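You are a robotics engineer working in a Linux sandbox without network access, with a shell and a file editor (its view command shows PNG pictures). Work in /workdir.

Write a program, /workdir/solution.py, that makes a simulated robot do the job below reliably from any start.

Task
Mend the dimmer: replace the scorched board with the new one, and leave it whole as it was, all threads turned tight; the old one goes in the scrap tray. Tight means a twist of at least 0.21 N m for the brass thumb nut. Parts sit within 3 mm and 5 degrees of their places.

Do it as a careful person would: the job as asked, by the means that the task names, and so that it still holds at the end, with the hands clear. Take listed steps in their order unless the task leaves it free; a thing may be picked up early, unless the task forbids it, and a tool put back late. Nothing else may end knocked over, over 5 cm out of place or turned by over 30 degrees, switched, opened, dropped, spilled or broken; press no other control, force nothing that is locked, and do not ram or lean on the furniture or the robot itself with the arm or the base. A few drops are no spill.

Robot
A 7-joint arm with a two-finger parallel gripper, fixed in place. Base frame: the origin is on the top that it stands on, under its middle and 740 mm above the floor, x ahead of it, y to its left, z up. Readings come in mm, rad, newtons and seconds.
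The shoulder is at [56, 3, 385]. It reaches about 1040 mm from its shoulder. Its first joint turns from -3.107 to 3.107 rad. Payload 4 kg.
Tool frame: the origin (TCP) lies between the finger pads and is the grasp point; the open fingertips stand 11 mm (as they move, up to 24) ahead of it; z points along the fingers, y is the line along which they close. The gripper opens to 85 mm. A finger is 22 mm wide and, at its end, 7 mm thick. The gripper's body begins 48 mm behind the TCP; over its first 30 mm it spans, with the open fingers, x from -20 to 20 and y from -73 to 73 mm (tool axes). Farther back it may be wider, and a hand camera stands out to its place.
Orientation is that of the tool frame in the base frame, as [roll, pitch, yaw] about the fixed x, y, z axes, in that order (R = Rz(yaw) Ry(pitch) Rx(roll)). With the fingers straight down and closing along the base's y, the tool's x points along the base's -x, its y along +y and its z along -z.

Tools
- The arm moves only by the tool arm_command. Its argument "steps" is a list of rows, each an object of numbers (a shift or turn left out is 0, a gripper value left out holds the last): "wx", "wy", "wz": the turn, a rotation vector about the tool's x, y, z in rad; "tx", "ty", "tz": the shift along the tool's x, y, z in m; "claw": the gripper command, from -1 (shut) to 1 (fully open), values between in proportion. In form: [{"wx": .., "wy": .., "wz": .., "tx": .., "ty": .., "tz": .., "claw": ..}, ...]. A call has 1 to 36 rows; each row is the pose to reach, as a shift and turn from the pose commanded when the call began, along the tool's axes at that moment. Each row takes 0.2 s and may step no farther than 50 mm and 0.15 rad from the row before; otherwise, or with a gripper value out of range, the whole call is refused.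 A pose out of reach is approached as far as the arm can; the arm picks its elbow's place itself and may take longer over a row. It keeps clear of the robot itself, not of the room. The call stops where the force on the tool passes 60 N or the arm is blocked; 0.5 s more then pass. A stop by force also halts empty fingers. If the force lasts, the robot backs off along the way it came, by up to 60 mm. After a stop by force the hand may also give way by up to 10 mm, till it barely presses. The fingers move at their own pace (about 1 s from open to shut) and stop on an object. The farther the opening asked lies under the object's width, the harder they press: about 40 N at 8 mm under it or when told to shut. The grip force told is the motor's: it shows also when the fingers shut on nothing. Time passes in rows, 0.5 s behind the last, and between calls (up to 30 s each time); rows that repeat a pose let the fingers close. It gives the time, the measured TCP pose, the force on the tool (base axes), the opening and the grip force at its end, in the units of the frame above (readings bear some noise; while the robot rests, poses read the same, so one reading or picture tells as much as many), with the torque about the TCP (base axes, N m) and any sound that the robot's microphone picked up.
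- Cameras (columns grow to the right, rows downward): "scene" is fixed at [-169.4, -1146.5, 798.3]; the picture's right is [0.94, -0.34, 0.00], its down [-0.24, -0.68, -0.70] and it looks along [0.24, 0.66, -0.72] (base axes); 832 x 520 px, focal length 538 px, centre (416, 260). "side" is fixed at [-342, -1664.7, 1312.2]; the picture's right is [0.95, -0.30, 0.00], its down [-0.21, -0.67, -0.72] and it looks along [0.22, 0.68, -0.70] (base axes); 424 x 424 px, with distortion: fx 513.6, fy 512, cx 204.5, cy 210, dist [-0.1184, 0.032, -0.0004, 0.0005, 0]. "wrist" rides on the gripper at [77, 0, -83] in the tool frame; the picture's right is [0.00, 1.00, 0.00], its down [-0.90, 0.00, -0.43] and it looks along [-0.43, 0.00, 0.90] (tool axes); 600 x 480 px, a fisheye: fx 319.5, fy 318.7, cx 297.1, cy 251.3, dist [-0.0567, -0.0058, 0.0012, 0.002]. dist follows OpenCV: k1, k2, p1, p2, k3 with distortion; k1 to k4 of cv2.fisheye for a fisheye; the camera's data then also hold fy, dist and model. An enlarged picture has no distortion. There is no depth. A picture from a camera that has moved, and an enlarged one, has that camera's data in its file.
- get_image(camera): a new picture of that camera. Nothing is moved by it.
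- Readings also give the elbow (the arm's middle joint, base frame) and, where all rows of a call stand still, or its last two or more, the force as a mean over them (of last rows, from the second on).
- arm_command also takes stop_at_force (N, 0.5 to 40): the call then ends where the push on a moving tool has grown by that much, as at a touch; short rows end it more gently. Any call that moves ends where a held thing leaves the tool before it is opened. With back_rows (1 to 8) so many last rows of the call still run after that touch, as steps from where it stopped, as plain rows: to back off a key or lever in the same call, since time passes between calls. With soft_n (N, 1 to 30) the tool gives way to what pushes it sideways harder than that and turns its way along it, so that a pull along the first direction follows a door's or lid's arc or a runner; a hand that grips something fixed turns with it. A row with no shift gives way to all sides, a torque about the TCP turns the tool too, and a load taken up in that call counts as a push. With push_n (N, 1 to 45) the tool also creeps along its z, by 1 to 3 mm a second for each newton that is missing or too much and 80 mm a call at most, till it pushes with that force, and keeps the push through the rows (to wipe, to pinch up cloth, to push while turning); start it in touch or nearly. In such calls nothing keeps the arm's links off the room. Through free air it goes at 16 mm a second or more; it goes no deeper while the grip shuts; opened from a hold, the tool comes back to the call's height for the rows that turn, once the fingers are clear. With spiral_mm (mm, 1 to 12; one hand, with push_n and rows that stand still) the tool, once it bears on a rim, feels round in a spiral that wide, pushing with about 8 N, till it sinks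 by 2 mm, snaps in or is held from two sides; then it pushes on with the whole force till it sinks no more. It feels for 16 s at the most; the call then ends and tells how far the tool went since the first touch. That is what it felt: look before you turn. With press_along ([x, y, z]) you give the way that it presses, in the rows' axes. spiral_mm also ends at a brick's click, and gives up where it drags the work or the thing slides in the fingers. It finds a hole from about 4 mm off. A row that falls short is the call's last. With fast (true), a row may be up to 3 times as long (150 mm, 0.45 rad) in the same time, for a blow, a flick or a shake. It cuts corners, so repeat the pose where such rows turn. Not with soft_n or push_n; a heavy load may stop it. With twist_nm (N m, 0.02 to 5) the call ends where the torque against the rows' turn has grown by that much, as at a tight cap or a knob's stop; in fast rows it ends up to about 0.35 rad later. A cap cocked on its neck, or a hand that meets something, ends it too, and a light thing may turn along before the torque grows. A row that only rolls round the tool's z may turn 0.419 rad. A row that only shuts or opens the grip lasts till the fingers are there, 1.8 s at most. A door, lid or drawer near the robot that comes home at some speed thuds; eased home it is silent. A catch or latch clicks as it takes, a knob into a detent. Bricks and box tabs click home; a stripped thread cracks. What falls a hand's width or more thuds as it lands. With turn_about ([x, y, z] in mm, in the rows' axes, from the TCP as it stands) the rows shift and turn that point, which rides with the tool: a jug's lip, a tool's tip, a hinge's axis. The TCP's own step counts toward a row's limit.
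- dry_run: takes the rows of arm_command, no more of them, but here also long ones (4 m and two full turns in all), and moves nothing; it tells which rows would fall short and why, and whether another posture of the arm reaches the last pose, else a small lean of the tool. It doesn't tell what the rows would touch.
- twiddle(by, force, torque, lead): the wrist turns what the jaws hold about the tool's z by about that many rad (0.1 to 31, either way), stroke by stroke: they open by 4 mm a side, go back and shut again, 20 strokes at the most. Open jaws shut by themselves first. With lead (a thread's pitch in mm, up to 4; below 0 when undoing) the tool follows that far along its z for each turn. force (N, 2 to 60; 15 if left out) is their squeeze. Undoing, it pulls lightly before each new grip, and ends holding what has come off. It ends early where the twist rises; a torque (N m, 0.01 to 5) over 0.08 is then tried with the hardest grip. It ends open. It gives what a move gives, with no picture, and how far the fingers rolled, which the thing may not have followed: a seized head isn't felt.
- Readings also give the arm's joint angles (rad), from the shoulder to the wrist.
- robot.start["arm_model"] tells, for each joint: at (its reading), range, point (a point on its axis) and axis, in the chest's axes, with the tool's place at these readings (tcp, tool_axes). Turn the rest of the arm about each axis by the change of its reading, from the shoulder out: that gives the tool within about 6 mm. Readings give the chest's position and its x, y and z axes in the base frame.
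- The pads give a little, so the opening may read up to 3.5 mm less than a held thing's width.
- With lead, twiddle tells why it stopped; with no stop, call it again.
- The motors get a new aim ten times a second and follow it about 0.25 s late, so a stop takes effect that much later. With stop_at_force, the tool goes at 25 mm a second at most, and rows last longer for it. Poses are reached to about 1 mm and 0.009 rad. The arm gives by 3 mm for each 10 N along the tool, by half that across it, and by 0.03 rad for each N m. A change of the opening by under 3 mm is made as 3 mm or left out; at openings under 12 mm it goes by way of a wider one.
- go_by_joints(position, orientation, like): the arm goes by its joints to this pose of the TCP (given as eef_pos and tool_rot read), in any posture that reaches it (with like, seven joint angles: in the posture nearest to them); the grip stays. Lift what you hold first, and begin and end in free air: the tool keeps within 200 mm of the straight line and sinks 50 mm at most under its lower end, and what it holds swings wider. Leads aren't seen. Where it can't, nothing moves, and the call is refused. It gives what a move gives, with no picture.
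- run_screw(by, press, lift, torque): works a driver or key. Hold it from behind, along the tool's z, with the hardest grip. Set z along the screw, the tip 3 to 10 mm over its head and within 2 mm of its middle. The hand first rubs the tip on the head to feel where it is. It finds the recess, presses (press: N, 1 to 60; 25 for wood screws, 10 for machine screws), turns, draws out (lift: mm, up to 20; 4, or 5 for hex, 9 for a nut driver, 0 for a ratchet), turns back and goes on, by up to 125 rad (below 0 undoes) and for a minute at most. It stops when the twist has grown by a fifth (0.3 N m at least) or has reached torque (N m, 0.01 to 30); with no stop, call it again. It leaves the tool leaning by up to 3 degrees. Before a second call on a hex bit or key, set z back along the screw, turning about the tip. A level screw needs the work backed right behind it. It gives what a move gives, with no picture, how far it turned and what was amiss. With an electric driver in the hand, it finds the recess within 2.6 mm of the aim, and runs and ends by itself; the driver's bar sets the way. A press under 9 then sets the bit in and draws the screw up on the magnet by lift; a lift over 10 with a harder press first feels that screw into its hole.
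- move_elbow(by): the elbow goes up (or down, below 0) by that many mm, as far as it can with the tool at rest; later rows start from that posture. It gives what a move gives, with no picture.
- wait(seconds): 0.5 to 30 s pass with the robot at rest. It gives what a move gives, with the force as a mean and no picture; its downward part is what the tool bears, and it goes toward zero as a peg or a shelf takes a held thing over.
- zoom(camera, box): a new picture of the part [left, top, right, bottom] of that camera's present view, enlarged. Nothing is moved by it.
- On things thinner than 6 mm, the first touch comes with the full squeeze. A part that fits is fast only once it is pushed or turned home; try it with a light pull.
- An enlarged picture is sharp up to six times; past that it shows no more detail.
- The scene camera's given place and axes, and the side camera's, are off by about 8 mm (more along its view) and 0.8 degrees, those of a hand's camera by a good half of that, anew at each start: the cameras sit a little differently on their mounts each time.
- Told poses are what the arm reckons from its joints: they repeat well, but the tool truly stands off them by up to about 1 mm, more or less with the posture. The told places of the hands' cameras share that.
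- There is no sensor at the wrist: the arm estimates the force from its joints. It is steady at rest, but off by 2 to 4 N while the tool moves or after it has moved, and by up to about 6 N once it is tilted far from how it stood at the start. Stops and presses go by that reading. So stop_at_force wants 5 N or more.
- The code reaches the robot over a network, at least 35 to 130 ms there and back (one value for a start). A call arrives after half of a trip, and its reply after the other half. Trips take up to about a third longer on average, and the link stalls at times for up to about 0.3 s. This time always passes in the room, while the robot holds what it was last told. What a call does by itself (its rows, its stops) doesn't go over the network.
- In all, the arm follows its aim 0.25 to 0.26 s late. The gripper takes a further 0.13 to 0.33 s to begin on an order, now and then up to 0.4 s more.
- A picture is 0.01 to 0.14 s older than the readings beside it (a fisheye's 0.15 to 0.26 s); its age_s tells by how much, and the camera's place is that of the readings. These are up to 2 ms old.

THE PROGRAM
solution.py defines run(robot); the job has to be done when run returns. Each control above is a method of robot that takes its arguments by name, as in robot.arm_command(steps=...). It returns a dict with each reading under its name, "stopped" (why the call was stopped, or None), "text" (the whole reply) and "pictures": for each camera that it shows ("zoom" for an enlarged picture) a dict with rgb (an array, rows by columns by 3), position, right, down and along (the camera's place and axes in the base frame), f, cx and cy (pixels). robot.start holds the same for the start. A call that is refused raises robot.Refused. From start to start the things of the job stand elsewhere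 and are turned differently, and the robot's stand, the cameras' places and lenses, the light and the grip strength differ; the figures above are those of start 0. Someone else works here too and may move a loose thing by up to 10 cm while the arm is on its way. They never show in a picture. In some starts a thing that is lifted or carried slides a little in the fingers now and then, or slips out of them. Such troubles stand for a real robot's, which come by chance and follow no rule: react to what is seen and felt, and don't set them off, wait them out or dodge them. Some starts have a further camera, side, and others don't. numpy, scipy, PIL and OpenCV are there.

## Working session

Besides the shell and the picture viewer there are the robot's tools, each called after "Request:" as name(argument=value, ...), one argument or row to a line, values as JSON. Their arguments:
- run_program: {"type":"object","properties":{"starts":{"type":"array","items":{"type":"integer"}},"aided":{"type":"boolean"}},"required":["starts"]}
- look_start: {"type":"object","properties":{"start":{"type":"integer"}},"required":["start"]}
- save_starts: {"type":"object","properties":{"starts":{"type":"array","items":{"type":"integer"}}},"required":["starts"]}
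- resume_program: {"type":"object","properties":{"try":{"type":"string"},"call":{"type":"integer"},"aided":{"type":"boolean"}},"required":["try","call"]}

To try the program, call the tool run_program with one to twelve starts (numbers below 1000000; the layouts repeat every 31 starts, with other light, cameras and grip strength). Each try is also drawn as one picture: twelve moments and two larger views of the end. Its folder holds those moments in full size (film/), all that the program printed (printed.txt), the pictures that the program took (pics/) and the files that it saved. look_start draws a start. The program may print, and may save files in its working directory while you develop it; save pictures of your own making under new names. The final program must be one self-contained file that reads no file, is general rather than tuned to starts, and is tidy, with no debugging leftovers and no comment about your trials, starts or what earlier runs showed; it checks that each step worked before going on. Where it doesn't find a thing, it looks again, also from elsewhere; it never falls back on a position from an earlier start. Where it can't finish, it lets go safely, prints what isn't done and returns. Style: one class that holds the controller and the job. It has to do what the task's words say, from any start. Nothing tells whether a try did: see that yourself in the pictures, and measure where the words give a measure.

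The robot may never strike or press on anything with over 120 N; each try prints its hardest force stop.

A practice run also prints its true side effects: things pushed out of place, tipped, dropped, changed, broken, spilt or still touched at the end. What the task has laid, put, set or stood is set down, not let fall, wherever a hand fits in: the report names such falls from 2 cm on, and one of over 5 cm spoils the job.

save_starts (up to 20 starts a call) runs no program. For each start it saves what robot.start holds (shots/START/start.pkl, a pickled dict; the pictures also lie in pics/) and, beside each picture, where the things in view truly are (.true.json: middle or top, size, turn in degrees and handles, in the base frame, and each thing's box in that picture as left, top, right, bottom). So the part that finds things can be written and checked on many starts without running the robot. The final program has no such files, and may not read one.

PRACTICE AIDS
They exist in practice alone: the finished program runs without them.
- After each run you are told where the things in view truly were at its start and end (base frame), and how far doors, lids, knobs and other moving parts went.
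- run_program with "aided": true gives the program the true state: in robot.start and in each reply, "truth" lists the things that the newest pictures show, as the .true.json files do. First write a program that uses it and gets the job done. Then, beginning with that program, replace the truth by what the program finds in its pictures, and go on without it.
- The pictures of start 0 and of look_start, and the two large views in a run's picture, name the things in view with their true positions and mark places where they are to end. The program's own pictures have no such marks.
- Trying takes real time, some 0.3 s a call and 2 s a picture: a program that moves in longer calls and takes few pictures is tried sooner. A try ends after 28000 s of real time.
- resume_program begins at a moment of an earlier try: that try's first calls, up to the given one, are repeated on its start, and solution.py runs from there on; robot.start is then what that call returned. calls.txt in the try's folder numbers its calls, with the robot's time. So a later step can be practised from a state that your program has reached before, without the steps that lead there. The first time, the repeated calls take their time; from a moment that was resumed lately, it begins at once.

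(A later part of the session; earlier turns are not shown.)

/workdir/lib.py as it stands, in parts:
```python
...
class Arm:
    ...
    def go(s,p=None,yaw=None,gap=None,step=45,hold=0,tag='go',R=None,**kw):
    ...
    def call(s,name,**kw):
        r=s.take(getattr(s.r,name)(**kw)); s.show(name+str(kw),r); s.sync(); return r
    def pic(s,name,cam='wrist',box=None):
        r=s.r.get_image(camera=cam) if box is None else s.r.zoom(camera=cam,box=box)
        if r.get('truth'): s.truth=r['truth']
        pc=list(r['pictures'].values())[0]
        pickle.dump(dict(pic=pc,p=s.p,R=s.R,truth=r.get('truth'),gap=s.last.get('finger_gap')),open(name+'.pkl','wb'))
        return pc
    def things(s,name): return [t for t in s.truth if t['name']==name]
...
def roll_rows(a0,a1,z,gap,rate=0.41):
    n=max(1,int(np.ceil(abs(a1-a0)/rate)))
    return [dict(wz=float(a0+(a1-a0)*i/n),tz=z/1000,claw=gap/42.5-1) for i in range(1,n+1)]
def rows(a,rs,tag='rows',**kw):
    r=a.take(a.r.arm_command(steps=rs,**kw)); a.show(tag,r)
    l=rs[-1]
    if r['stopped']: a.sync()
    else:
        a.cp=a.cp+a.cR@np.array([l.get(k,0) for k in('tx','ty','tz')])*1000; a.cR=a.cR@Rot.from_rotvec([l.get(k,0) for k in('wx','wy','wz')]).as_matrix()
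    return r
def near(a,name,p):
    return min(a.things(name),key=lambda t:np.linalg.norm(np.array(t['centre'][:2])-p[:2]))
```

Request:
run_program(
  starts=[4,15],
  aided=true,
)

```text
start 4: the program ran to its end; ended at 206 s after 45 calls; force stops 0; side effects: none; picture: runs/012_start4/film.png
truly, at the start (base frame, mm): dimmer chassis middle [398.0, 60.0, 57.0], turned -29.0 degrees; new board middle [182.0, 117.0, 24.0], turned -93.0 degrees; vented cover middle [398.0, 60.0, 72.0], turned -29.0 degrees; brass thumb nut middle [316.0, 106.0, 103.0], turned -29.0 degrees; brass thumb nut middle [480.0, 14.0, 103.0], turned -29.0 degrees; scrap top [735.0, 123.0, 4.0], turned -6.0 degrees
truly, at the end (base frame, mm): dimmer chassis middle [398.0, 60.0, 57.0], turned -29.0 degrees; new board middle [182.0, 117.0, 24.0], turned -93.0 degrees; vented cover middle [398.0, 60.0, 72.0], turned -29.0 degrees; brass thumb nut middle [316.0, 106.0, 103.0], turned -29.0 degrees; brass thumb nut middle [480.0, 14.0, 105.0], turned -154.0 degrees; scrap top [735.0, 123.0, 4.0], turned -6.0 degrees; scrap tray middle [735.0, 123.0, 13.0], turned -6.0 degrees; leaflet middle [371.0, 397.0, 133.0], turned -9.0 degrees

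start 15: the program ran to its end; ended at 189 s after 39 calls; force stops 0; side effects: none; picture: runs/012_start15/film.png
truly, at the start (base frame, mm): dimmer chassis middle [528.0, 210.0, 57.0], turned -8.0 degrees; new board middle [516.0, -1.0, 24.0], turned -26.0 degrees; vented cover middle [528.0, 210.0, 72.0], turned -8.0 degrees; brass thumb nut middle [435.0, 222.0, 103.0], turned -8.0 degrees; brass thumb nut middle [621.0, 197.0, 103.0], turned -8.0 degrees; scrap top [825.0, 220.0, 4.0], turned -18.0 degrees; leaflet middle [546.0, 431.0, 133.0], turned 2.0 degrees
truly, at the end (base frame, mm): dimmer chassis middle [528.0, 210.0, 57.0], turned -8.0 degrees; new board middle [516.0, -1.0, 24.0], turned -26.0 degrees; vented cover middle [528.0, 210.0, 72.0], turned -8.0 degrees; brass thumb nut middle [435.0, 222.0, 107.0], turned -156.0 degrees; brass thumb nut middle [621.0, 197.0, 103.0], turned -8.0 degrees; scrap top [825.0, 220.0, 4.0], turned -18.0 degrees; leaflet middle [546.0, 431.0, 133.0], turned 2.0 degrees; scrap tray middle [825.0, 220.0, 13.0], turned -18.0 degrees
```

```bash
cd /workdir && for s in 4 15; do echo == $s; sed -e "s/'name': 'brass thumb nut', //; s/'size': \[30.0, 30.0, 16.0\], //; s/, 'box'.*//; s/ q \[[^]]*\]//" runs/012_start$s/log.txt | tail -n +12 | cut -c1-330; done
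```

```text
== 4
   NUT {'centre': [480.0, 14.0, 110.0], 'yaw': 15.0, 'tilt': 0, 'foot_top_z': [102.0, 118.0]}
[58] rows t 78.8 p [480.6, 13.1, 128.8] rot [-3.14, 0.002, -2.274] F [-2.3, 0.0, 1.7] T [-0.06, -0.3, 0.0] gap 38.4 0.1 stop None []
   NUT {'centre': [480.0, 14.0, 111.0], 'yaw': -82.0, 'tilt': 0, 'foot_top_z': [103.0, 119.0]}
[64] rows t 83.3 p [479.7, 14.0, 128.8] rot [3.142, -0.002, 2.339] F [-3.2, -0.1, 2.2] T [-0.12, -0.27, 0.03] gap 29.2 33.1 stop None []
   NUT {'centre': [480.0, 14.0, 111.0], 'yaw': -178.0, 'tilt': 0, 'foot_top_z': [103.0, 119.0]}
[67] go want [480.   14.  148.7] t 84.7 p [480.6, 13.6, 148.6] rot [-3.142, -0.002, 2.335] F [-3.3, 0.1, -0.3] T [-0.06, -0.42, -0.15] gap 29.2 33.4 stop None []
   NUT {'centre': [481.0, 14.0, 131.0], 'yaw': -178.0, 'tilt': 0, 'foot_top_z': [123.0, 139.0]}
[71] go want [480.   14.  148.7] t 88.5 p [480.3, 14.1, 149.0] rot [3.141, -0.001, 0.035] F [-1.5, 1.0, 0.0] T [-0.27, -0.05, -0.06] gap 29.2 32.9 stop None []
[74] go want [480.   14.  148.7] t 92.3 p [480.2, 14.1, 148.4] rot [3.14, 0.002, 2.328] F [-1.8, 0.3, 1.1] T [-0.03, -0.1, -0.25] gap 29.2 33.4 stop None []
[75] go want [480.6  14.5 148.7] t 93.4 p [480.6, 14.7, 149.1] rot [3.14, 0.002, 2.328] F [-2.3, -1.2, 0.4] T [0.24, -0.13, -0.13] gap 29.2 33.0 stop None ['mean force: [-2.22, -0.84, 0.63]']
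   NUT {'centre': [481.0, 15.0, 131.0], 'yaw': -179.0, 'tilt': 0, 'foot_top_z': [123.0, 139.0]}
[78] go want [480.6  14.5 123.7] t 95.2 p [480.8, 14.3, 138.7] rot [3.14, 0.002, 2.328] F [-1.9, 1.0, 0.4] T [-0.32, -0.43, -0.16] gap 29.2 33.5 stop stopped in row 6: the force on the tool changed by []
   NUT {'centre': [481.0, 14.0, 121.0], 'yaw': -179.0, 'tilt': 0, 'foot_top_z': [113.0, 129.0]}
[80] wait{'seconds': 0.5} t 96.3 p [480.8, 14.4, 138.6] rot [3.14, 0.002, 2.328] F [-1.9, 1.3, 0.3] T [-0.37, -0.46, -0.16] gap 29.2 32.5 stop None ['mean force: [-1.95, 1.26, 0.36]']
[83] rows t 98.7 p [480.0, 14.1, 132.2] rot [-3.138, 0.002, 1.475] F [-3.8, 0.6, 0.0] T [-0.06, -0.4, -0.07] gap 29.2 33.1 stop stopped in row 3: the torque grew by the amount as []
   NUT {'centre': [480.0, 14.0, 114.0], 'yaw': 132.0, 'tilt': 0, 'foot_top_z': [106.0, 123.0]}
[85] go want [480.   14.1 132.2] t 100.1 p [480.0, 14.1, 132.2] rot [-3.138, 0.002, 1.476] F [-2.5, 0.4, 0.2] T [-0.06, -0.42, -0.08] gap 38.0 0.2 stop None ['mean force: [-2.89, 0.49, 0.12]']
   NUT {'centre': [480.0, 14.0, 111.0], 'yaw': 130.0, 'tilt': 0, 'foot_top_z': [103.0, 119.0]}
[88] go want [480.   14.1 132.2] t 102.7 p [480.1, 14.2, 132.3] rot [-3.138, -0.002, 0.031] F [-1.1, 0.5, -0.3] T [-0.21, -0.22, -0.03] gap 38.0 0.1 stop None []
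[89] go want [480.   14.1 132.2] t 106.5 p [480.8, 14.3, 132.1] rot [3.138, 0.0, 2.339] F [-0.9, -0.9, -0.8] T [0.0, -0.08, -0.06] gap 38.0 0.2 stop None []
[95] rows t 115.5 p [481.1, 13.6, 131.8] rot [3.136, 0.0, 2.337] F [-2.1, -1.1, 1.0] T [-0.05, -0.23, -0.1] gap 38.0 0.0 stop None []
   NUT {'centre': [480.0, 14.0, 110.0], 'yaw': -134.0, 'tilt': 0, 'foot_top_z': [102.0, 118.0]}
[102] rows t 124.2 p [480.8, 14.0, 130.4] rot [3.138, -0.002, 2.341] F [-3.0, 0.3, 0.6] T [-0.14, -0.45, -0.13] gap 38.0 0.1 stop None []
   NUT {'centre': [480.0, 14.0, 109.0], 'yaw': -37.0, 'tilt': 0, 'foot_top_z': [101.0, 117.0]}
[111] rows t 134.1 p [480.4, 13.5, 130.1] rot [3.138, 0.0, 2.337] F [-0.3, 0.4, 2.0] T [-0.02, -0.02, -0.15] gap 38.4 0.0 stop None []
   NUT {'centre': [480.0, 14.0, 108.0], 'yaw': 63.0, 'tilt': 0, 'foot_top_z': [100.0, 116.0]}
[116] rows t 137.6 p [479.1, 13.4, 129.8] rot [-3.138, 0.002, 1.037] F [-1.1, -1.0, 1.2] T [-0.27, -0.02, -0.19] gap 29.2 31.2 stop stopped in row 5: the torque grew by the amount as []
   NUT {'centre': [480.0, 14.0, 108.0], 'yaw': -13.0, 'tilt': 0, 'foot_top_z': [100.0, 116.0]}
[157] twiddle{'by': 12, 'force': 15, 'lead': 1.25, 'torque': 0.35} t 187.1 p [479.9, 13.9, 126.5] rot [3.133, 0.009, -1.541] F [-0.1, 0.5, 0.9] T [-0.34, 0.15, -0.06] gap 44.5 0.1 stop None ['mean force: [-0.12, 0.57, 0.87]', 'fingers rolled: 12.008', 'strokes: 5']
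time: 187.1
eef_pos: [479.9, 13.9, 126.5]
tool_rot: [3.133, 0.009, -1.541]
force: [-0.1, 0.5, 0.9]
mean force: [-0.12, 0.57, 0.87]
torque: [-0.34, 0.15, -0.06]
finger_gap: 44.5
grip_force: 0.1
joint angles: [0.295, 0.712, 0.396, 1.948, -0.489, 0.588, -1.11]
elbow: [327.0, 75.3, 702.0]
chest position: [-0.0, -0.1, 384.8]
chest axes: [[1.0, 0.0, 0.0], [0.0, 1.0, 0.0], [0.0, 0.0, 1.0]]
fingers rolled: 12.008
strokes: 5
   NUT {'centre': [480.0, 14.0, 105.0], 'yaw': 18.0, 'tilt': 0, 'foot_top_z': [97.0, 113.0]}
[174] twiddle{'by': 3, 'force': 15, 'lead': 1.25, 'torque': 0.35} t 205.2 p [479.8, 13.7, 125.9] rot [3.124, -0.005, -2.445] F [-1.1, -0.3, 1.7] T [-0.13, -0.09, -0.05] gap 44.5 0.0 stop None ['mean force: [-1.24, -0.62, 1.6]', 'fingers rolled: 3.002', 'strokes: 3']
time: 205.2
eef_pos: [479.8, 13.7, 125.9]
tool_rot: [3.124, -0.005, -2.445]
force: [-1.1, -0.3, 1.7]
mean force: [-1.24, -0.62, 1.6]
torque: [-0.13, -0.09, -0.05]
finger_gap: 44.5
grip_force: 0.0
joint angles: [0.45, 0.768, 0.635, 1.948, -0.728, 0.686, -1.796]
elbow: [328.9, 122.1, 685.0]
chest position: [-0.0, -0.1, 384.8]
chest axes: [[1.0, 0.0, 0.0], [0.0, 1.0, 0.0], [0.0, 0.0, 1.0]]
fingers rolled: 3.002
strokes: 3
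   NUT {'centre': [480.0, 14.0, 105.0], 'yaw': -154.0, 'tilt': 0, 'foot_top_z': [97.0, 113.0]}
[176] go want [479.8  13.7 185.9] t 206.2 p [479.1, 13.3, 186.7] rot [3.124, -0.004, -2.445] F [-1.0, -0.4, 0.6] T [0.09, -0.06, -0.22] gap 44.5 0.0 stop None []
   NUT {'centre': [480.0, 14.0, 105.0], 'yaw': -154.0, 'tilt': 0, 'foot_top_z': [97.0, 113.0]}
== 15
   NUT {'centre': [435.0, 222.0, 110.0], 'yaw': 35.0, 'tilt': 0, 'foot_top_z': [102.0, 118.0]}
[60] rows t 78.7 p [435.5, 222.3, 128.8] rot [-3.14, 0.004, -1.768] F [1.5, -3.9, 0.2] T [0.51, 0.13, 0.14] gap 38.0 0.0 stop None []
   NUT {'centre': [435.0, 222.0, 111.0], 'yaw': -63.0, 'tilt': 0, 'foot_top_z': [103.0, 119.0]}
[66] rows t 83.5 p [435.0, 221.9, 128.9] rot [3.14, -0.003, 2.84] F [-1.3, -0.9, 0.4] T [0.22, 0.04, 0.11] gap 29.6 40.3 stop None []
   NUT {'centre': [435.0, 222.0, 111.0], 'yaw': -159.0, 'tilt': 0, 'foot_top_z': [103.0, 119.0]}
[68] go want [435.  222.  148.7] t 85.0 p [435.2, 221.7, 149.0] rot [3.14, -0.001, 2.835] F [1.0, -1.7, -1.2] T [0.34, 0.22, 0.19] gap 29.6 40.3 stop None []
   NUT {'centre': [435.0, 222.0, 131.0], 'yaw': -159.0, 'tilt': 0, 'foot_top_z': [123.0, 139.0]}
[72] go want [435.  222.  148.7] t 88.8 p [435.0, 222.1, 148.7] rot [3.14, 0.0, 0.538] F [1.5, -3.2, 0.3] T [0.36, 0.35, 0.28] gap 29.6 40.9 stop None []
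[75] go want [435.  222.  148.7] t 92.6 p [435.4, 221.9, 148.6] rot [-3.141, 0.002, 2.836] F [0.1, -1.9, 1.4] T [0.28, 0.17, 0.17] gap 29.6 41.1 stop None []
[76] go want [435.6 222.5 148.7] t 93.8 p [435.7, 222.7, 148.3] rot [3.142, 0.001, 2.834] F [-0.1, -2.0, 0.3] T [0.19, 0.08, 0.19] gap 29.6 40.7 stop None ['mean force: [0.04, -1.93, 1.05]']
   NUT {'centre': [436.0, 222.0, 130.0], 'yaw': -159.0, 'tilt': 0, 'foot_top_z': [122.0, 138.0]}
[79] go want [435.6 222.5 123.7] t 96.3 p [434.6, 222.2, 128.6] rot [3.142, 0.001, 2.834] F [1.9, -2.5, 1.4] T [0.26, 0.36, 0.19] gap 29.6 40.6 stop stopped in row 9: the force on the tool changed by []
   NUT {'centre': [435.0, 222.0, 111.0], 'yaw': -159.0, 'tilt': 0, 'foot_top_z': [103.0, 119.0]}
[81] wait{'seconds': 0.5} t 97.4 p [434.7, 222.3, 128.6] rot [-3.14, 0.0, 2.834] F [-0.9, -3.6, 2.2] T [0.31, 0.34, 0.14] gap 29.6 40.8 stop None ['mean force: [-0.28, -3.26, 1.99]']
[83] rows t 98.8 p [434.7, 222.2, 128.4] rot [-3.138, 0.0, 2.489] F [1.4, -2.0, 0.8] T [0.33, 0.38, 0.24] gap 29.6 40.8 stop stopped in row 2: the torque grew by the amount as []
   NUT {'centre': [435.0, 222.0, 111.0], 'yaw': -178.0, 'tilt': 0, 'foot_top_z': [103.0, 119.0]}
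[86] go want [434.7 222.2 128.4] t 100.1 p [434.7, 222.2, 128.4] rot [-3.138, 0.0, 2.489] F [2.2, -1.4, 0.0] T [0.3, 0.41, 0.24] gap 38.5 0.1 stop None ['mean force: [2.13, -1.49, -0.02]']
   NUT {'centre': [435.0, 222.0, 111.0], 'yaw': -178.0, 'tilt': 0, 'foot_top_z': [103.0, 119.0]}
[88] go want [434.7 222.2 128.4] t 103.5 p [434.7, 222.5, 128.4] rot [-3.138, -0.002, 0.534] F [0.3, -1.5, 0.8] T [0.31, 0.02, 0.17] gap 38.5 0.1 stop None []
[89] go want [434.7 222.2 128.4] t 107.3 p [434.8, 222.4, 128.3] rot [3.14, 0.004, 2.833] F [0.8, -1.3, 1.1] T [0.05, 0.14, 0.2] gap 38.5 0.0 stop None []
[96] rows t 112.9 p [434.6, 222.2, 127.8] rot [-3.14, -0.002, -0.591] F [1.2, -0.5, 0.7] T [0.02, 0.24, 0.1] gap 29.1 39.8 stop stopped in row 11: the torque grew by the amount a []
   NUT {'centre': [435.0, 222.0, 110.0], 'yaw': -15.0, 'tilt': 0, 'foot_top_z': [102.0, 118.0]}
[140] twiddle{'by': 12, 'force': 15, 'lead': 1.25, 'torque': 0.35} t 162.7 p [434.5, 222.4, 126.0] rot [-3.133, -0.002, 3.117] F [-0.7, -3.0, 1.6] T [0.37, -0.02, 0.22] gap 43.9 0.0 stop None ['mean force: [-0.67, -2.91, 1.5]', 'fingers rolled: 12.008', 'strokes: 5']
time: 162.7
eef_pos: [434.5, 222.4, 126.0]
tool_rot: [-3.133, -0.002, 3.117]
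force: [-0.7, -3.0, 1.6]
mean force: [-0.67, -2.91, 1.5]
torque: [0.37, -0.02, 0.22]
finger_gap: 43.9
grip_force: 0.0
joint angles: [1.091, 0.867, 0.864, 1.908, -0.904, 0.822, -2.89]
elbow: [216.2, 284.1, 652.9]
chest position: [-0.2, -0.2, 384.8]
chest axes: [[1.0, 0.0, 0.0], [0.0, 1.0, 0.0], [0.0, 0.0, 1.0]]
fingers rolled: 12.008
strokes: 5
   NUT {'centre': [435.0, 222.0, 108.0], 'yaw': 16.0, 'tilt': 0, 'foot_top_z': [100.0, 116.0]}
[163] twiddle{'by': 3, 'force': 15, 'lead': 1.25, 'torque': 0.35} t 187.9 p [434.5, 222.4, 125.5] rot [-3.138, -0.005, -3.028] F [1.0, -2.2, 1.3] T [0.16, 0.11, 0.05] gap 43.9 0.1 stop None ['mean force: [0.97, -2.18, 1.18]', 'fingers rolled: 3.002', 'strokes: 3']
time: 187.9
eef_pos: [434.5, 222.4, 125.5]
tool_rot: [-3.138, -0.005, -3.028]
force: [1.0, -2.2, 1.3]
mean force: [0.97, -2.18, 1.18]
torque: [0.16, 0.11, 0.05]
finger_gap: 43.9
grip_force: 0.1
joint angles: [1.068, 0.853, 0.829, 1.908, -0.88, 0.803, -2.772]
elbow: [221.1, 277.0, 658.0]
chest position: [-0.2, -0.2, 384.8]
chest axes: [[1.0, 0.0, 0.0], [0.0, 1.0, 0.0], [0.0, 0.0, 1.0]]
fingers rolled: 3.002
strokes: 3
   NUT {'centre': [435.0, 222.0, 107.0], 'yaw': -156.0, 'tilt': 0, 'foot_top_z': [99.0, 115.0]}
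[164] go want [434.5 222.4 185.5] t 188.9 p [434.5, 222.0, 186.0] rot [-3.14, -0.004, -3.03] F [1.4, -1.5, 0.9] T [0.19, -0.01, 0.09] gap 43.9 0.1 stop None []
   NUT {'centre': [435.0, 222.0, 107.0], 'yaw': -156.0, 'tilt': 0, 'foot_top_z': [99.0, 115.0]}
```

```bash
cd /workdir && cat > solution.py <<'EOF'
import sys,os; sys.path.insert(0,'/workdir')
from lib import *
import builtins
def run(robot):
    log=open('log.txt','w'); P=builtins.print
    builtins.print=lambda *x,**k:P(*x,file=log,flush=True)
    try: body(robot)
    finally: builtins.print=P
def body(robot):
    a=Arm(robot); mode=os.getcwd().split('start')[-1]
    nuts=a.things('brass thumb nut'); c=np.array(min(nuts,key=lambda t:abs(np.hypot(t['centre'][0]-60,t['centre'][1])-450))['centre'],float)
    az=np.arctan2(c[1],c[0]-60)
    def st(n): a.pic(n); print('   NUT',near(a,'brass thumb nut',c)['yaw'],near(a,'brass thumb nut',c)['foot_top_z'],'tool',round(np.degrees(a.yaw),1),[t['yaw'] for t in a.things('dimmer chassis')])
    a.go([c[0],c[1],350],az); a.go([c[0],c[1],160],az,gap=42); st('p0')
    a.go([c[0],c[1],121.5],hold=1)
    def back():
        rows(a,[dict(claw=-1)]+roll_rows(0,-1.2,0,0)+[dict(wz=-1.2,claw=38/42.5-1)]); st('u')
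    if mode=='4':
        for tq in (0.22,0.3,0.3,0.4,0.5):
            back()
            r=a.call('twiddle',by=3,force=15,lead=1.25,torque=tq); print(r['text'].split('\n')[12:]); st('t1')
            a.go([c[0],c[1],121.5],az)
    if mode=='15':
        rows(a,[dict(claw=-1)]*3); st('g')
        for k in range(14):
            rows(a,[dict(wz=-0.06)]*3); st('x')
        for k in range(22):
            rows(a,[dict(wz=0.06)]*3); st('x')
            if a.last['torque'][2]>1.0: break
        a.go(None,gap=40)
    if mode=='9':
        for g in (29.5,28.5,27.5,26.5):
            back(); a.go(None,az)
            rows(a,[dict(claw=g/42.5-1)]*3); st('g')
            rows(a,roll_rows(0,1.0,0,g)); st('g')
            rows(a,roll_rows(0,.4,0,g)); st('g')
            rows(a,roll_rows(0,.4,0,g)); st('g')
            a.go(None,gap=38);a.go(None,az)
    a.go(a.cp+[0,0,60]); st('end')
EOF
```

```text
(no output)
```

Request:
run_program(
  starts=[4,15,9],
  aided=true,
)

```text
start 4: the program ran to its end; ended at 119 s after 31 calls; force stops 0; side effects: none; picture: runs/013_start4/film.png
truly, at the start (base frame, mm): dimmer chassis middle [398.0, 60.0, 57.0], turned -29.0 degrees; new board middle [182.0, 117.0, 24.0], turned -93.0 degrees; vented cover middle [398.0, 60.0, 72.0], turned -29.0 degrees; brass thumb nut middle [316.0, 106.0, 103.0], turned -29.0 degrees; brass thumb nut middle [480.0, 14.0, 103.0], turned -29.0 degrees; scrap top [735.0, 123.0, 4.0], turned -6.0 degrees
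truly, at the end (base frame, mm): dimmer chassis middle [398.0, 60.0, 57.0], turned -29.0 degrees; new board middle [182.0, 117.0, 24.0], turned -93.0 degrees; vented cover middle [398.0, 60.0, 72.0], turned -29.0 degrees; brass thumb nut middle [316.0, 106.0, 103.0], turned -29.0 degrees; brass thumb nut middle [479.0, 14.0, 103.0], turned -53.0 degrees; scrap top [735.0, 123.0, 4.0], turned -6.0 degrees; scrap tray middle [735.0, 123.0, 13.0], turned -6.0 degrees; leaflet middle [371.0, 397.0, 133.0], turned -9.0 degrees

start 15: the program ran to its end; ended at 59 s after 81 calls; force stops 0; side effects: none; picture: runs/013_start15/film.png
truly, at the start (base frame, mm): dimmer chassis middle [528.0, 210.0, 57.0], turned -8.0 degrees; new board middle [516.0, -1.0, 24.0], turned -26.0 degrees; vented cover middle [528.0, 210.0, 72.0], turned -8.0 degrees; brass thumb nut middle [435.0, 222.0, 103.0], turned -8.0 degrees; brass thumb nut middle [621.0, 197.0, 103.0], turned -8.0 degrees; scrap top [825.0, 220.0, 4.0], turned -18.0 degrees; leaflet middle [546.0, 431.0, 133.0], turned 2.0 degrees
truly, at the end (base frame, mm): dimmer chassis middle [528.0, 210.0, 57.0], turned -8.0 degrees; new board middle [516.0, -1.0, 24.0], turned -26.0 degrees; vented cover middle [528.0, 210.0, 72.0], turned -8.0 degrees; brass thumb nut middle [435.0, 222.0, 103.0], turned -33.0 degrees; brass thumb nut middle [621.0, 197.0, 103.0], turned -8.0 degrees; scrap top [825.0, 220.0, 4.0], turned -18.0 degrees; leaflet middle [546.0, 431.0, 133.0], turned 2.0 degrees; scrap tray middle [825.0, 220.0, 13.0], turned -18.0 degrees

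start 9: the program ran to its end; ended at 67 s after 58 calls; force stops 0; side effects: none; picture: runs/013_start9/film.png
truly, at the start (base frame, mm): dimmer chassis middle [495.0, 111.0, 57.0], turned -30.0 degrees; new board middle [261.0, 239.0, 24.0], turned 22.0 degrees; vented cover middle [495.0, 111.0, 72.0], turned -30.0 degrees; brass thumb nut middle [413.0, 158.0, 103.0], turned -30.0 degrees; brass thumb nut middle [576.0, 64.0, 103.0], turned -30.0 degrees; scrap top [807.0, 135.0, 4.0], turned -27.0 degrees; leaflet middle [592.0, 379.0, 133.0], turned -4.0 degrees; scrap tray middle [807.0, 135.0, 13.0], turned -27.0 degrees
truly, at the end (base frame, mm): dimmer chassis middle [495.0, 111.0, 57.0], turned -30.0 degrees; new board middle [261.0, 239.0, 24.0], turned 22.0 degrees; vented cover middle [495.0, 111.0, 72.0], turned -30.0 degrees; brass thumb nut middle [413.0, 158.0, 103.0], turned -40.0 degrees; brass thumb nut middle [576.0, 64.0, 103.0], turned -30.0 degrees; scrap top [807.0, 135.0, 4.0], turned -27.0 degrees; leaflet middle [592.0, 379.0, 133.0], turned -4.0 degrees; scrap tray middle [807.0, 135.0, 13.0], turned -27.0 degrees
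```

```bash
cd /workdir && for s in 4 15 9; do echo == $s; sed -e "s/ q \[[^]]*\]//; s/ rot \[[^]]*\]//; s/stop None//; s/want \[[^]]*\]//; s/'mean force[^']*'//" runs/013_start$s/log.txt | tail -n +3 | tr '\n' '@' | sed 's/@   NUT/ NUT/g' | tr '@' '\n' | grep -v " go " | cut -c1-400; done
```

```text
== 4
   NUT -29.0 [95.0, 111.0] tool 1.9 [-29.0]
[7] rows t 10.4 p [480.3, 13.8, 121.7] F [-2.3, -0.2, 0.0] T [-0.07, -0.16, -0.06] gap 38.7 0.1  [] NUT 40.0 [95.0, 111.0] tool 70.7 [-29.0]
[21] twiddle{'by': 3, 'force': 15, 'lead': 1.25, 'torque': 0.22} t 25.2 p [479.4, 13.9, 121.3] F [-1.6, 1.1, 1.9] T [-0.2, -0.21, -0.25] gap 44.9 0.2 stop the twist at the wrist rose to the torque asked fo [, 'fingers rolled: 1.204', 'strokes: 3', 'stopped: the twist at the wrist rose to the torque asked for']
['fingers rolled: 1.204', 'strokes: 3', 'stopped: the twist at the wrist rose to the torque asked for'] NUT -42.0 [95.0, 111.0] tool -12.9 [-29.0]
[26] rows t 29.1 p [480.1, 13.5, 121.4] F [-2.3, -0.3, 1.0] T [-0.02, -0.22, -0.04] gap 38.0 0.0  [] NUT 25.0 [95.0, 111.0] tool 70.6 [-29.0]
[42] twiddle{'by': 3, 'force': 15, 'lead': 1.25, 'torque': 0.3} t 43.6 p [479.4, 13.8, 120.9] F [-1.4, 2.3, 1.3] T [-0.36, -0.15, -0.17] gap 43.9 0.1 stop the twist at the wrist rose to the torque asked fo [, 'fingers rolled: 1.204', 'strokes: 3', 'stopped: the twist at the wrist rose to the torque asked for']
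['fingers rolled: 1.204', 'strokes: 3', 'stopped: the twist at the wrist rose to the torque asked for'] NUT -53.0 [95.0, 111.0] tool -7.6 [-29.0]
[46] rows t 47.6 p [480.1, 14.5, 121.7] F [-1.4, -0.6, 0.2] T [-0.01, -0.17, -0.13] gap 38.0 0.0  [] NUT -5.0 [95.0, 111.0] tool 70.7 [-29.0]
[60] twiddle{'by': 3, 'force': 15, 'lead': 1.25, 'torque': 0.3} t 61.5 p [479.3, 13.6, 121.8] F [-1.3, 1.2, 0.9] T [-0.25, -0.08, -0.28] gap 43.9 0.2 stop the twist at the wrist rose to the torque asked fo [, 'fingers rolled: 0.559', 'strokes: 2', 'stopped: the twist at the wrist rose to the torque asked for']
['fingers rolled: 0.559', 'strokes: 2', 'stopped: the twist at the wrist rose to the torque asked for'] NUT -46.0 [95.0, 111.0] tool 59.9 [-29.0]
[65] rows t 66.6 p [479.7, 14.5, 121.0] F [-1.5, 0.1, 2.7] T [-0.09, -0.1, -0.01] gap 38.4 0.0  [] NUT 24.0 [95.0, 111.0] tool 70.7 [-29.0]
[95] twiddle{'by': 3, 'force': 15, 'lead': 1.25, 'torque': 0.4} t 95.4 p [479.9, 14.0, 120.0] F [-1.3, -0.6, 0.5] T [0.11, -0.2, 0.01] gap 43.6 0.0  [, 'fingers rolled: 3.002', 'strokes: 5']
['fingers rolled: 3.002', 'strokes: 5'] NUT -54.0 [95.0, 111.0] tool -114.1 [-29.0]
[100] rows t 101.7 p [480.3, 13.5, 122.0] F [-1.6, 0.1, 0.8] T [-0.18, -0.21, -0.13] gap 38.0 0.1  [] NUT -5.0 [95.0, 111.0] tool 70.7 [-29.0]
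[113] twiddle{'by': 3, 'force': 15, 'lead': 1.25, 'torque': 0.5} t 116.0 p [479.2, 13.6, 120.9] F [-1.0, 0.7, 0.2] T [-0.19, -0.16, -0.11] gap 43.9 0.1 stop the twist at the wrist rose to the torque asked fo [, 'fingers rolled: 0.838', 'strokes: 2', 'stopped: the twist at the wrist rose to the torque asked for']
['fingers rolled: 0.838', 'strokes: 2', 'stopped: the twist at the wrist rose to the torque asked for'] NUT -53.0 [95.0, 111.0] tool 48.9 [-29.0]
== 15
   NUT -8.0 [95.0, 111.0] tool 30.6 [-8.0]
[7] rows t 8.8 p [434.8, 222.3, 121.2] F [1.4, -1.0, 1.7] T [0.24, 0.26, 0.22] gap 29.6 41.1  [] NUT -8.0 [95.0, 111.0] tool 30.6 [-8.0]
[10] rows t 10.1 p [434.8, 222.4, 121.3] F [1.6, -0.9, 1.3] T [0.12, 0.23, 0.11] gap 29.6 40.7  [] NUT -4.0 [95.0, 111.0] tool 34.1 [-8.0]
[13] rows t 11.3 p [434.8, 222.4, 121.3] F [1.3, -0.2, 1.5] T [-0.01, 0.25, 0.22] gap 29.6 40.8  [] NUT -1.0 [95.0, 111.0] tool 37.4 [-8.0]
[16] rows t 12.6 p [434.8, 222.4, 121.3] F [-0.8, 0.5, 2.0] T [0.09, 0.13, 0.08] gap 29.6 41.2  [] NUT 3.0 [95.0, 111.0] tool 41.0 [-8.0]
[19] rows t 13.9 p [434.8, 222.4, 121.3] F [-0.5, 0.7, 2.4] T [-0.03, 0.33, 0.18] gap 29.6 40.8  [] NUT 6.0 [95.0, 111.0] tool 44.3 [-8.0]
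[22] rows t 15.2 p [434.7, 222.4, 121.3] F [-0.8, 0.7, 1.7] T [-0.07, 0.21, 0.2] gap 29.6 40.9  [] NUT 9.0 [95.0, 111.0] tool 47.7 [-8.0]
[25] rows t 16.4 p [434.7, 222.4, 121.3] F [-1.0, 0.4, 0.8] T [0.12, 0.2, 0.2] gap 29.6 40.1  [] NUT 13.0 [95.0, 111.0] tool 51.2 [-8.0]
[28] rows t 17.7 p [434.7, 222.4, 121.3] F [-0.9, 0.4, 2.3] T [0.02, 0.16, 0.13] gap 29.6 41.1  [] NUT 16.0 [95.0, 111.0] tool 54.6 [-8.0]
[31] rows t 19.0 p [434.7, 222.4, 121.3] F [-1.7, 0.0, 3.3] T [0.2, 0.2, 0.21] gap 29.6 40.8  [] NUT 19.0 [95.0, 111.0] tool 58.0 [-8.0]
[34] rows t 20.3 p [434.7, 222.4, 121.3] F [-0.5, 0.5, 3.3] T [0.04, 0.3, 0.29] gap 29.6 40.9  [] NUT 23.0 [95.0, 111.0] tool 61.4 [-8.0]
[38] rows t 21.6 p [434.7, 222.4, 121.3] F [-0.5, 0.4, 4.1] T [-0.04, 0.33, 0.22] gap 29.6 40.6  [] NUT 26.0 [95.0, 111.0] tool 65.2 [-8.0]
[41] rows t 22.8 p [434.6, 222.5, 121.3] F [-0.6, 0.5, 4.4] T [0.04, 0.27, 0.28] gap 29.6 40.5  [] NUT 29.0 [95.0, 111.0] tool 68.5 [-8.0]
[44] rows t 24.1 p [434.6, 222.5, 121.3] F [-1.2, 0.9, 4.0] T [0.08, 0.19, 0.24] gap 29.6 41.1  [] NUT 33.0 [95.0, 111.0] tool 71.9 [-8.0]
[47] rows t 25.4 p [434.6, 222.5, 121.3] F [-1.5, 0.0, 1.3] T [0.05, 0.08, 0.21] gap 29.6 40.5  [] NUT 36.0 [95.0, 111.0] tool 75.3 [-8.0]
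[50] rows t 26.7 p [434.6, 222.5, 121.3] F [-2.1, 0.7, 1.6] T [0.16, 0.25, 0.12] gap 29.6 40.6  [] NUT 40.0 [95.0, 111.0] tool 79.0 [-8.0]
[53] rows t 28.0 p [434.6, 222.5, 121.2] F [-1.8, -0.7, 1.8] T [0.26, 0.22, 0.26] gap 29.6 41.0  [] NUT 36.0 [95.0, 111.0] tool 75.6 [-8.0]
[56] rows t 29.2 p [434.6, 222.5, 121.2] F [-1.4, -1.5, 2.1] T [0.3, 0.24, 0.12] gap 29.6 41.0  [] NUT 33.0 [95.0, 111.0] tool 72.1 [-8.0]
[59] rows t 30.5 p [434.7, 222.5, 121.2] F [-1.0, -1.8, 2.6] T [0.52, 0.42, 0.23] gap 29.6 40.9  [] NUT 29.0 [95.0, 111.0] tool 68.5 [-8.0]
[62] rows t 31.8 p [434.6, 222.5, 121.1] F [-1.3, -1.3, 2.8] T [0.43, 0.2, 0.31] gap 29.6 40.7  [] NUT 26.0 [95.0, 111.0] tool 65.1 [-8.0]
[66] rows t 33.0 p [434.7, 222.4, 121.1] F [-2.4, -0.2, 2.4] T [0.23, -0.15, 0.29] gap 29.6 40.3  [] NUT 22.0 [95.0, 111.0] tool 61.7 [-8.0]
[68] rows t 34.3 p [434.7, 222.3, 121.1] F [-2.8, -0.3, 2.5] T [0.27, -0.01, 0.07] gap 29.6 40.5  [] NUT 18.0 [95.0, 111.0] tool 58.2 [-8.0]
[72] rows t 35.6 p [434.7, 222.3, 121.0] F [-2.8, -0.1, 2.4] T [0.05, -0.04, 0.0] gap 29.6 40.6  [] NUT 15.0 [95.0, 111.0] tool 54.8 [-8.0]
[75] rows t 36.9 p [434.7, 222.3, 121.0] F [-1.8, -0.2, 2.3] T [0.12, 0.19, 0.23] gap 29.6 40.7  [] NUT 12.0 [95.0, 111.0] tool 51.3 [-8.0]
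[78] rows t 38.1 p [434.7, 222.3, 121.0] F [-2.2, -1.5, 2.6] T [0.46, 0.22, 0.3] gap 29.6 40.6  [] NUT 8.0 [95.0, 111.0] tool 47.9 [-8.0]
[82] rows t 39.4 p [434.7, 222.3, 121.0] F [-1.9, -1.0, 3.1] T [0.4, 0.09, 0.33] gap 29.6 41.1  [] NUT 4.0 [95.0, 111.0] tool 44.4 [-8.0]
[86] rows t 40.7 p [434.8, 222.3, 121.0] F [0.2, -1.7, 3.3] T [0.22, 0.05, 0.34] gap 29.6 40.5  [] NUT 1.0 [95.0, 111.0] tool 40.9 [-8.0]
[89] rows t 42.0 p [434.8, 222.2, 121.0] F [1.0, -1.9, 3.6] T [0.37, 0.15, 0.1] gap 29.1 41.0  [] NUT -2.0 [95.0, 111.0] tool 37.5 [-8.0]
[93] rows t 43.2 p [434.8, 222.2, 121.0] F [0.5, -1.1, 2.9] T [0.17, 0.08, 0.37] gap 29.1 41.1  [] NUT -6.0 [95.0, 111.0] tool 34.3 [-8.0]
[96] rows t 44.5 p [434.8, 222.2, 121.0] F [0.9, 0.0, 2.7] T [-0.04, 0.24, 0.12] gap 29.1 40.7  [] NUT -9.0 [95.0, 111.0] tool 30.9 [-8.0]
[99] rows t 45.8 p [434.8, 222.2, 120.9] F [0.9, -1.5, 2.8] T [0.3, 0.19, 0.32] gap 29.1 40.9  [] NUT -13.0 [95.0, 111.0] tool 27.5 [-8.0]
[101] rows t 47.1 p [434.8, 222.2, 120.9] F [0.7, -1.7, 3.9] T [0.02, 0.21, 0.2] gap 29.1 40.5  [] NUT -16.0 [95.0, 111.0] tool 23.7 [-8.0]
[104] rows t 48.4 p [434.7, 222.2, 120.9] F [0.4, -2.7, 4.0] T [0.08, -0.04, 0.24] gap 29.1 40.5  [] NUT -20.0 [95.0, 111.0] tool 20.6 [-8.0]
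[107] rows t 49.6 p [434.7, 222.2, 120.8] F [0.8, -1.4, 2.9] T [0.0, 0.05, 0.55] gap 29.1 41.4  [] NUT -23.0 [95.0, 111.0] tool 17.2 [-8.0]
[110] rows t 51.7 p [434.7, 222.2, 120.8] F [0.2, -4.5, 3.6] T [0.47, 0.03, 0.11] gap 29.1 40.8  [] NUT -27.0 [95.0, 111.0] tool 13.7 [-8.0]
[114] rows t 53.7 p [434.7, 222.1, 120.8] F [-0.1, -2.5, 0.2] T [0.47, -0.23, 0.55] gap 29.1 40.7  [] NUT -30.0 [95.0, 111.0] tool 10.3 [-8.0]
[117] rows t 55.0 p [434.7, 222.1, 120.9] F [0.6, -4.1, 2.2] T [0.45, 0.08, 0.39] gap 29.6 41.1  [] NUT -33.0 [95.0, 111.0] tool 7.3 [-8.0]
[119] rows t 56.3 p [434.6, 222.1, 120.8] F [-2.3, -2.8, 0.6] T [0.89, -0.06, 0.55] gap 29.6 41.4  [] NUT -33.0 [95.0, 111.0] tool 3.9 [-8.0]
== 9
   NUT -30.0 [95.0, 111.0] tool 24.2 [-30.0]
[8] rows t 10.0 p [412.8, 158.0, 121.8] F [-1.2, 0.0, 1.0] T [-0.03, -0.11, -0.07] gap 38.4 0.0  [] NUT 39.0 [95.0, 111.0] tool 92.9 [-30.0]
[11] rows t 14.1 p [413.0, 157.8, 121.6] F [-0.2, -1.0, -0.7] T [0.16, 0.05, 0.08] gap 29.5 0.1  [] NUT 39.0 [95.0, 111.0] tool 24.1 [-30.0]
[13] rows t 15.5 p [412.5, 157.8, 121.2] F [0.3, -0.2, 0.7] T [-0.01, 0.12, -0.1] gap 29.5 0.4  [] NUT 5.0 [95.0, 111.0] tool -33.4 [-30.0]
[15] rows t 16.4 p [412.6, 157.7, 121.3] F [-0.6, -0.3, 0.6] T [-0.08, 0.04, 0.05] gap 29.5 1.3  [] NUT -1.0 [95.0, 111.0] tool -56.2 [-30.0]
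[18] rows t 17.4 p [412.6, 157.7, 121.3] F [-0.1, -1.6, -0.7] T [0.13, 0.14, -0.14] gap 30.0 1.2  [] NUT -17.0 [95.0, 111.0] tool -79.2 [-30.0]
[23] rows t 24.6 p [412.9, 157.7, 121.6] F [0.1, -1.5, 0.9] T [0.34, 0.07, -0.04] gap 37.9 0.1  [] NUT 49.0 [95.0, 111.0] tool 93.0 [-30.0]
[27] rows t 28.5 p [412.9, 157.7, 121.2] F [-0.4, -1.3, -0.4] T [0.03, 0.12, 0.04] gap 29.5 5.4  [] NUT 49.0 [95.0, 111.0] tool 24.0 [-30.0]
[30] rows t 29.9 p [412.9, 157.8, 120.9] F [0.5, 0.1, -1.5] T [-0.1, 0.07, 0.08] gap 29.5 5.7  [] NUT -8.0 [95.0, 111.0] tool -33.5 [-30.0]
[33] rows t 30.8 p [412.8, 157.7, 121.2] F [0.0, -1.0, 0.8] T [0.03, 0.15, -0.08] gap 30.0 6.8  [] NUT -28.0 [95.0, 111.0] tool -56.2 [-30.0]
[36] rows t 31.8 p [412.7, 157.6, 121.4] F [-0.7, -1.3, -0.2] T [0.17, 0.08, -0.12] gap 29.3 3.2  [] NUT -32.0 [95.0, 111.0] tool -79.0 [-30.0]
[42] rows t 39.2 p [412.9, 158.6, 121.6] F [-0.6, 0.1, 0.6] T [0.0, -0.07, -0.01] gap 38.4 0.1  [] NUT 37.0 [95.0, 111.0] tool 92.8 [-30.0]
[46] rows t 43.1 p [412.9, 158.1, 121.3] F [0.4, -1.9, -0.2] T [0.05, 0.07, -0.18] gap 29.3 4.8  [] NUT 37.0 [95.0, 111.0] tool 24.2 [-30.0]
[49] rows t 44.5 p [412.9, 157.7, 121.2] F [0.4, -1.0, 1.2] T [0.06, -0.07, -0.07] gap 28.8 4.4  [] NUT -18.0 [95.0, 111.0] tool -33.6 [-30.0]
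[51] rows t 45.4 p [412.6, 157.7, 121.1] F [0.1, -0.3, 1.3] T [0.04, 0.05, 0.03] gap 29.5 7.3  [] NUT -34.0 [95.0, 111.0] tool -56.1 [-30.0]
[53] rows t 46.4 p [412.5, 157.8, 121.3] F [0.0, -0.1, 0.4] T [-0.07, 0.09, -0.09] gap 29.3 4.8  [] NUT -36.0 [95.0, 111.0] tool -79.2 [-30.0]
[59] rows t 53.8 p [412.7, 158.0, 121.6] F [0.4, -1.2, 0.5] T [0.29, 0.07, -0.05] gap 38.4 0.0  [] NUT 33.0 [95.0, 111.0] tool 92.8 [-30.0]
[64] rows t 58.0 p [412.9, 158.1, 121.3] F [1.3, -1.3, 0.8] T [0.14, 0.23, -0.11] gap 29.5 10.0  [] NUT 33.0 [95.0, 111.0] tool 24.0 [-30.0]
[67] rows t 59.3 p [412.9, 157.8, 121.1] F [-0.2, -0.7, 0.2] T [0.1, 0.06, 0.07] gap 29.5 10.0  [] NUT -24.0 [95.0, 111.0] tool -33.2 [-30.0]
[70] rows t 60.3 p [412.5, 158.3, 121.2] F [0.3, -0.2, 0.0] T [0.15, 0.21, -0.06] gap 29.3 8.9  [] NUT -38.0 [95.0, 111.0] tool -55.8 [-30.0]
[73] rows t 61.3 p [412.6, 158.4, 121.2] F [-0.3, -0.2, 0.3] T [0.05, 0.12, -0.11] gap 29.5 10.1  [] NUT -40.0 [95.0, 111.0] tool -79.0 [-30.0]
```

```bash
cd /workdir && cat > solution.py <<'EOF'
import sys,os; sys.path.insert(0,'/workdir')
from lib import *
import builtins
def run(robot):
    log=open('log.txt','w'); P=builtins.print
    builtins.print=lambda *x,**k:P(*x,file=log,flush=True)
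    try: body(robot)
    finally: builtins.print=P
def body(robot):
    a=Arm(robot); mode=os.getcwd().split('start')[-1]
    nuts=a.things('brass thumb nut'); c=np.array(min(nuts,key=lambda t:abs(np.hypot(t['centre'][0]-60,t['centre'][1])-450))['centre'],float)
    az=np.arctan2(c[1],c[0]-60); y0=near(a,'brass thumb nut',c)['yaw']
    def st(n):
        T=[robot.wait(seconds=0.5)['torque'] for i in range(14)]
        a.pic(n); print('   NUT',near(a,'brass thumb nut',c)['yaw']-y0,near(a,'brass thumb nut',c)['foot_top_z'],'tool',round(np.degrees(a.yaw-az),1),[t['yaw'] for t in a.things('dimmer chassis')],np.round(np.mean(T,0),3),np.round(np.std(T,0),2),a.last['grip_force'],a.last['finger_gap'])
    a.go([c[0],c[1],350],az); a.go([c[0],c[1],160],az,gap=42)
    a.go([c[0],c[1],121.5],hold=1); st('p')
    rows(a,[dict(claw=-1)]*3); st('g')
    rows(a,[dict(wz=-0.3)]*2); st('x')
    for k in [.1,.1,.07,.07,.07,.07,.07,.07,.07,.07,.07,.1,.1,.2,.4,.4]:
        rows(a,[dict(wz=k)]); st('x')
    a.go(None,gap=40); st('o')
    a.go(a.cp+[0,0,60])
EOF
```

```text
(no output)
```

Request:
run_program(
  starts=[4,15,9],
  aided=true,
)

```text
start 4: the program ran to its end; ended at 320 s after 323 calls; force stops 0; side effects: none; picture: runs/014_start4/film.png
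truly, at the start (base frame, mm): dimmer chassis middle [398.0, 60.0, 57.0], turned -29.0 degrees; new board middle [182.0, 117.0, 24.0], turned -93.0 degrees; vented cover middle [398.0, 60.0, 72.0], turned -29.0 degrees; brass thumb nut middle [316.0, 106.0, 103.0], turned -29.0 degrees; brass thumb nut middle [480.0, 14.0, 103.0], turned -29.0 degrees; scrap top [735.0, 123.0, 4.0], turned -6.0 degrees
truly, at the end (base frame, mm): dimmer chassis middle [398.0, 60.0, 57.0], turned -29.0 degrees; new board middle [182.0, 117.0, 24.0], turned -93.0 degrees; vented cover middle [398.0, 60.0, 72.0], turned -29.0 degrees; brass thumb nut middle [316.0, 106.0, 103.0], turned -29.0 degrees; brass thumb nut middle [480.0, 14.0, 103.0], turned -55.0 degrees; scrap top [735.0, 123.0, 4.0], turned -6.0 degrees; scrap tray middle [735.0, 123.0, 13.0], turned -6.0 degrees; leaflet middle [371.0, 397.0, 133.0], turned -9.0 degrees

start 15: the program ran to its end; ended at 331 s after 323 calls; force stops 0; side effects: none; picture: runs/014_start15/film.png
truly, at the start (base frame, mm): dimmer chassis middle [528.0, 210.0, 57.0], turned -8.0 degrees; new board middle [516.0, -1.0, 24.0], turned -26.0 degrees; vented cover middle [528.0, 210.0, 72.0], turned -8.0 degrees; brass thumb nut middle [435.0, 222.0, 103.0], turned -8.0 degrees; brass thumb nut middle [621.0, 197.0, 103.0], turned -8.0 degrees; scrap top [825.0, 220.0, 4.0], turned -18.0 degrees; leaflet middle [546.0, 431.0, 133.0], turned 2.0 degrees
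truly, at the end (base frame, mm): dimmer chassis middle [528.0, 210.0, 57.0], turned -8.0 degrees; new board middle [516.0, -1.0, 24.0], turned -26.0 degrees; vented cover middle [528.0, 210.0, 72.0], turned -8.0 degrees; brass thumb nut middle [435.0, 222.0, 103.0], turned -34.0 degrees; brass thumb nut middle [621.0, 197.0, 103.0], turned -8.0 degrees; scrap top [825.0, 220.0, 4.0], turned -18.0 degrees; leaflet middle [546.0, 431.0, 133.0], turned 2.0 degrees; scrap tray middle [825.0, 220.0, 13.0], turned -18.0 degrees

start 9: the program ran to its end; ended at 335 s after 323 calls; force stops 0; side effects: none; picture: runs/014_start9/film.png
truly, at the start (base frame, mm): dimmer chassis middle [495.0, 111.0, 57.0], turned -30.0 degrees; new board middle [261.0, 239.0, 24.0], turned 22.0 degrees; vented cover middle [495.0, 111.0, 72.0], turned -30.0 degrees; brass thumb nut middle [413.0, 158.0, 103.0], turned -30.0 degrees; brass thumb nut middle [576.0, 64.0, 103.0], turned -30.0 degrees; scrap top [807.0, 135.0, 4.0], turned -27.0 degrees; leaflet middle [592.0, 379.0, 133.0], turned -4.0 degrees; scrap tray middle [807.0, 135.0, 13.0], turned -27.0 degrees
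truly, at the end (base frame, mm): dimmer chassis middle [495.0, 111.0, 57.0], turned -30.0 degrees; new board middle [261.0, 239.0, 24.0], turned 22.0 degrees; vented cover middle [494.0, 111.0, 72.0], turned -30.0 degrees; brass thumb nut middle [413.0, 158.0, 103.0], turned -59.0 degrees; brass thumb nut middle [576.0, 64.0, 103.0], turned -30.0 degrees; scrap top [807.0, 135.0, 4.0], turned -27.0 degrees; leaflet middle [592.0, 379.0, 133.0], turned -4.0 degrees; scrap tray middle [807.0, 135.0, 13.0], turned -27.0 degrees
```

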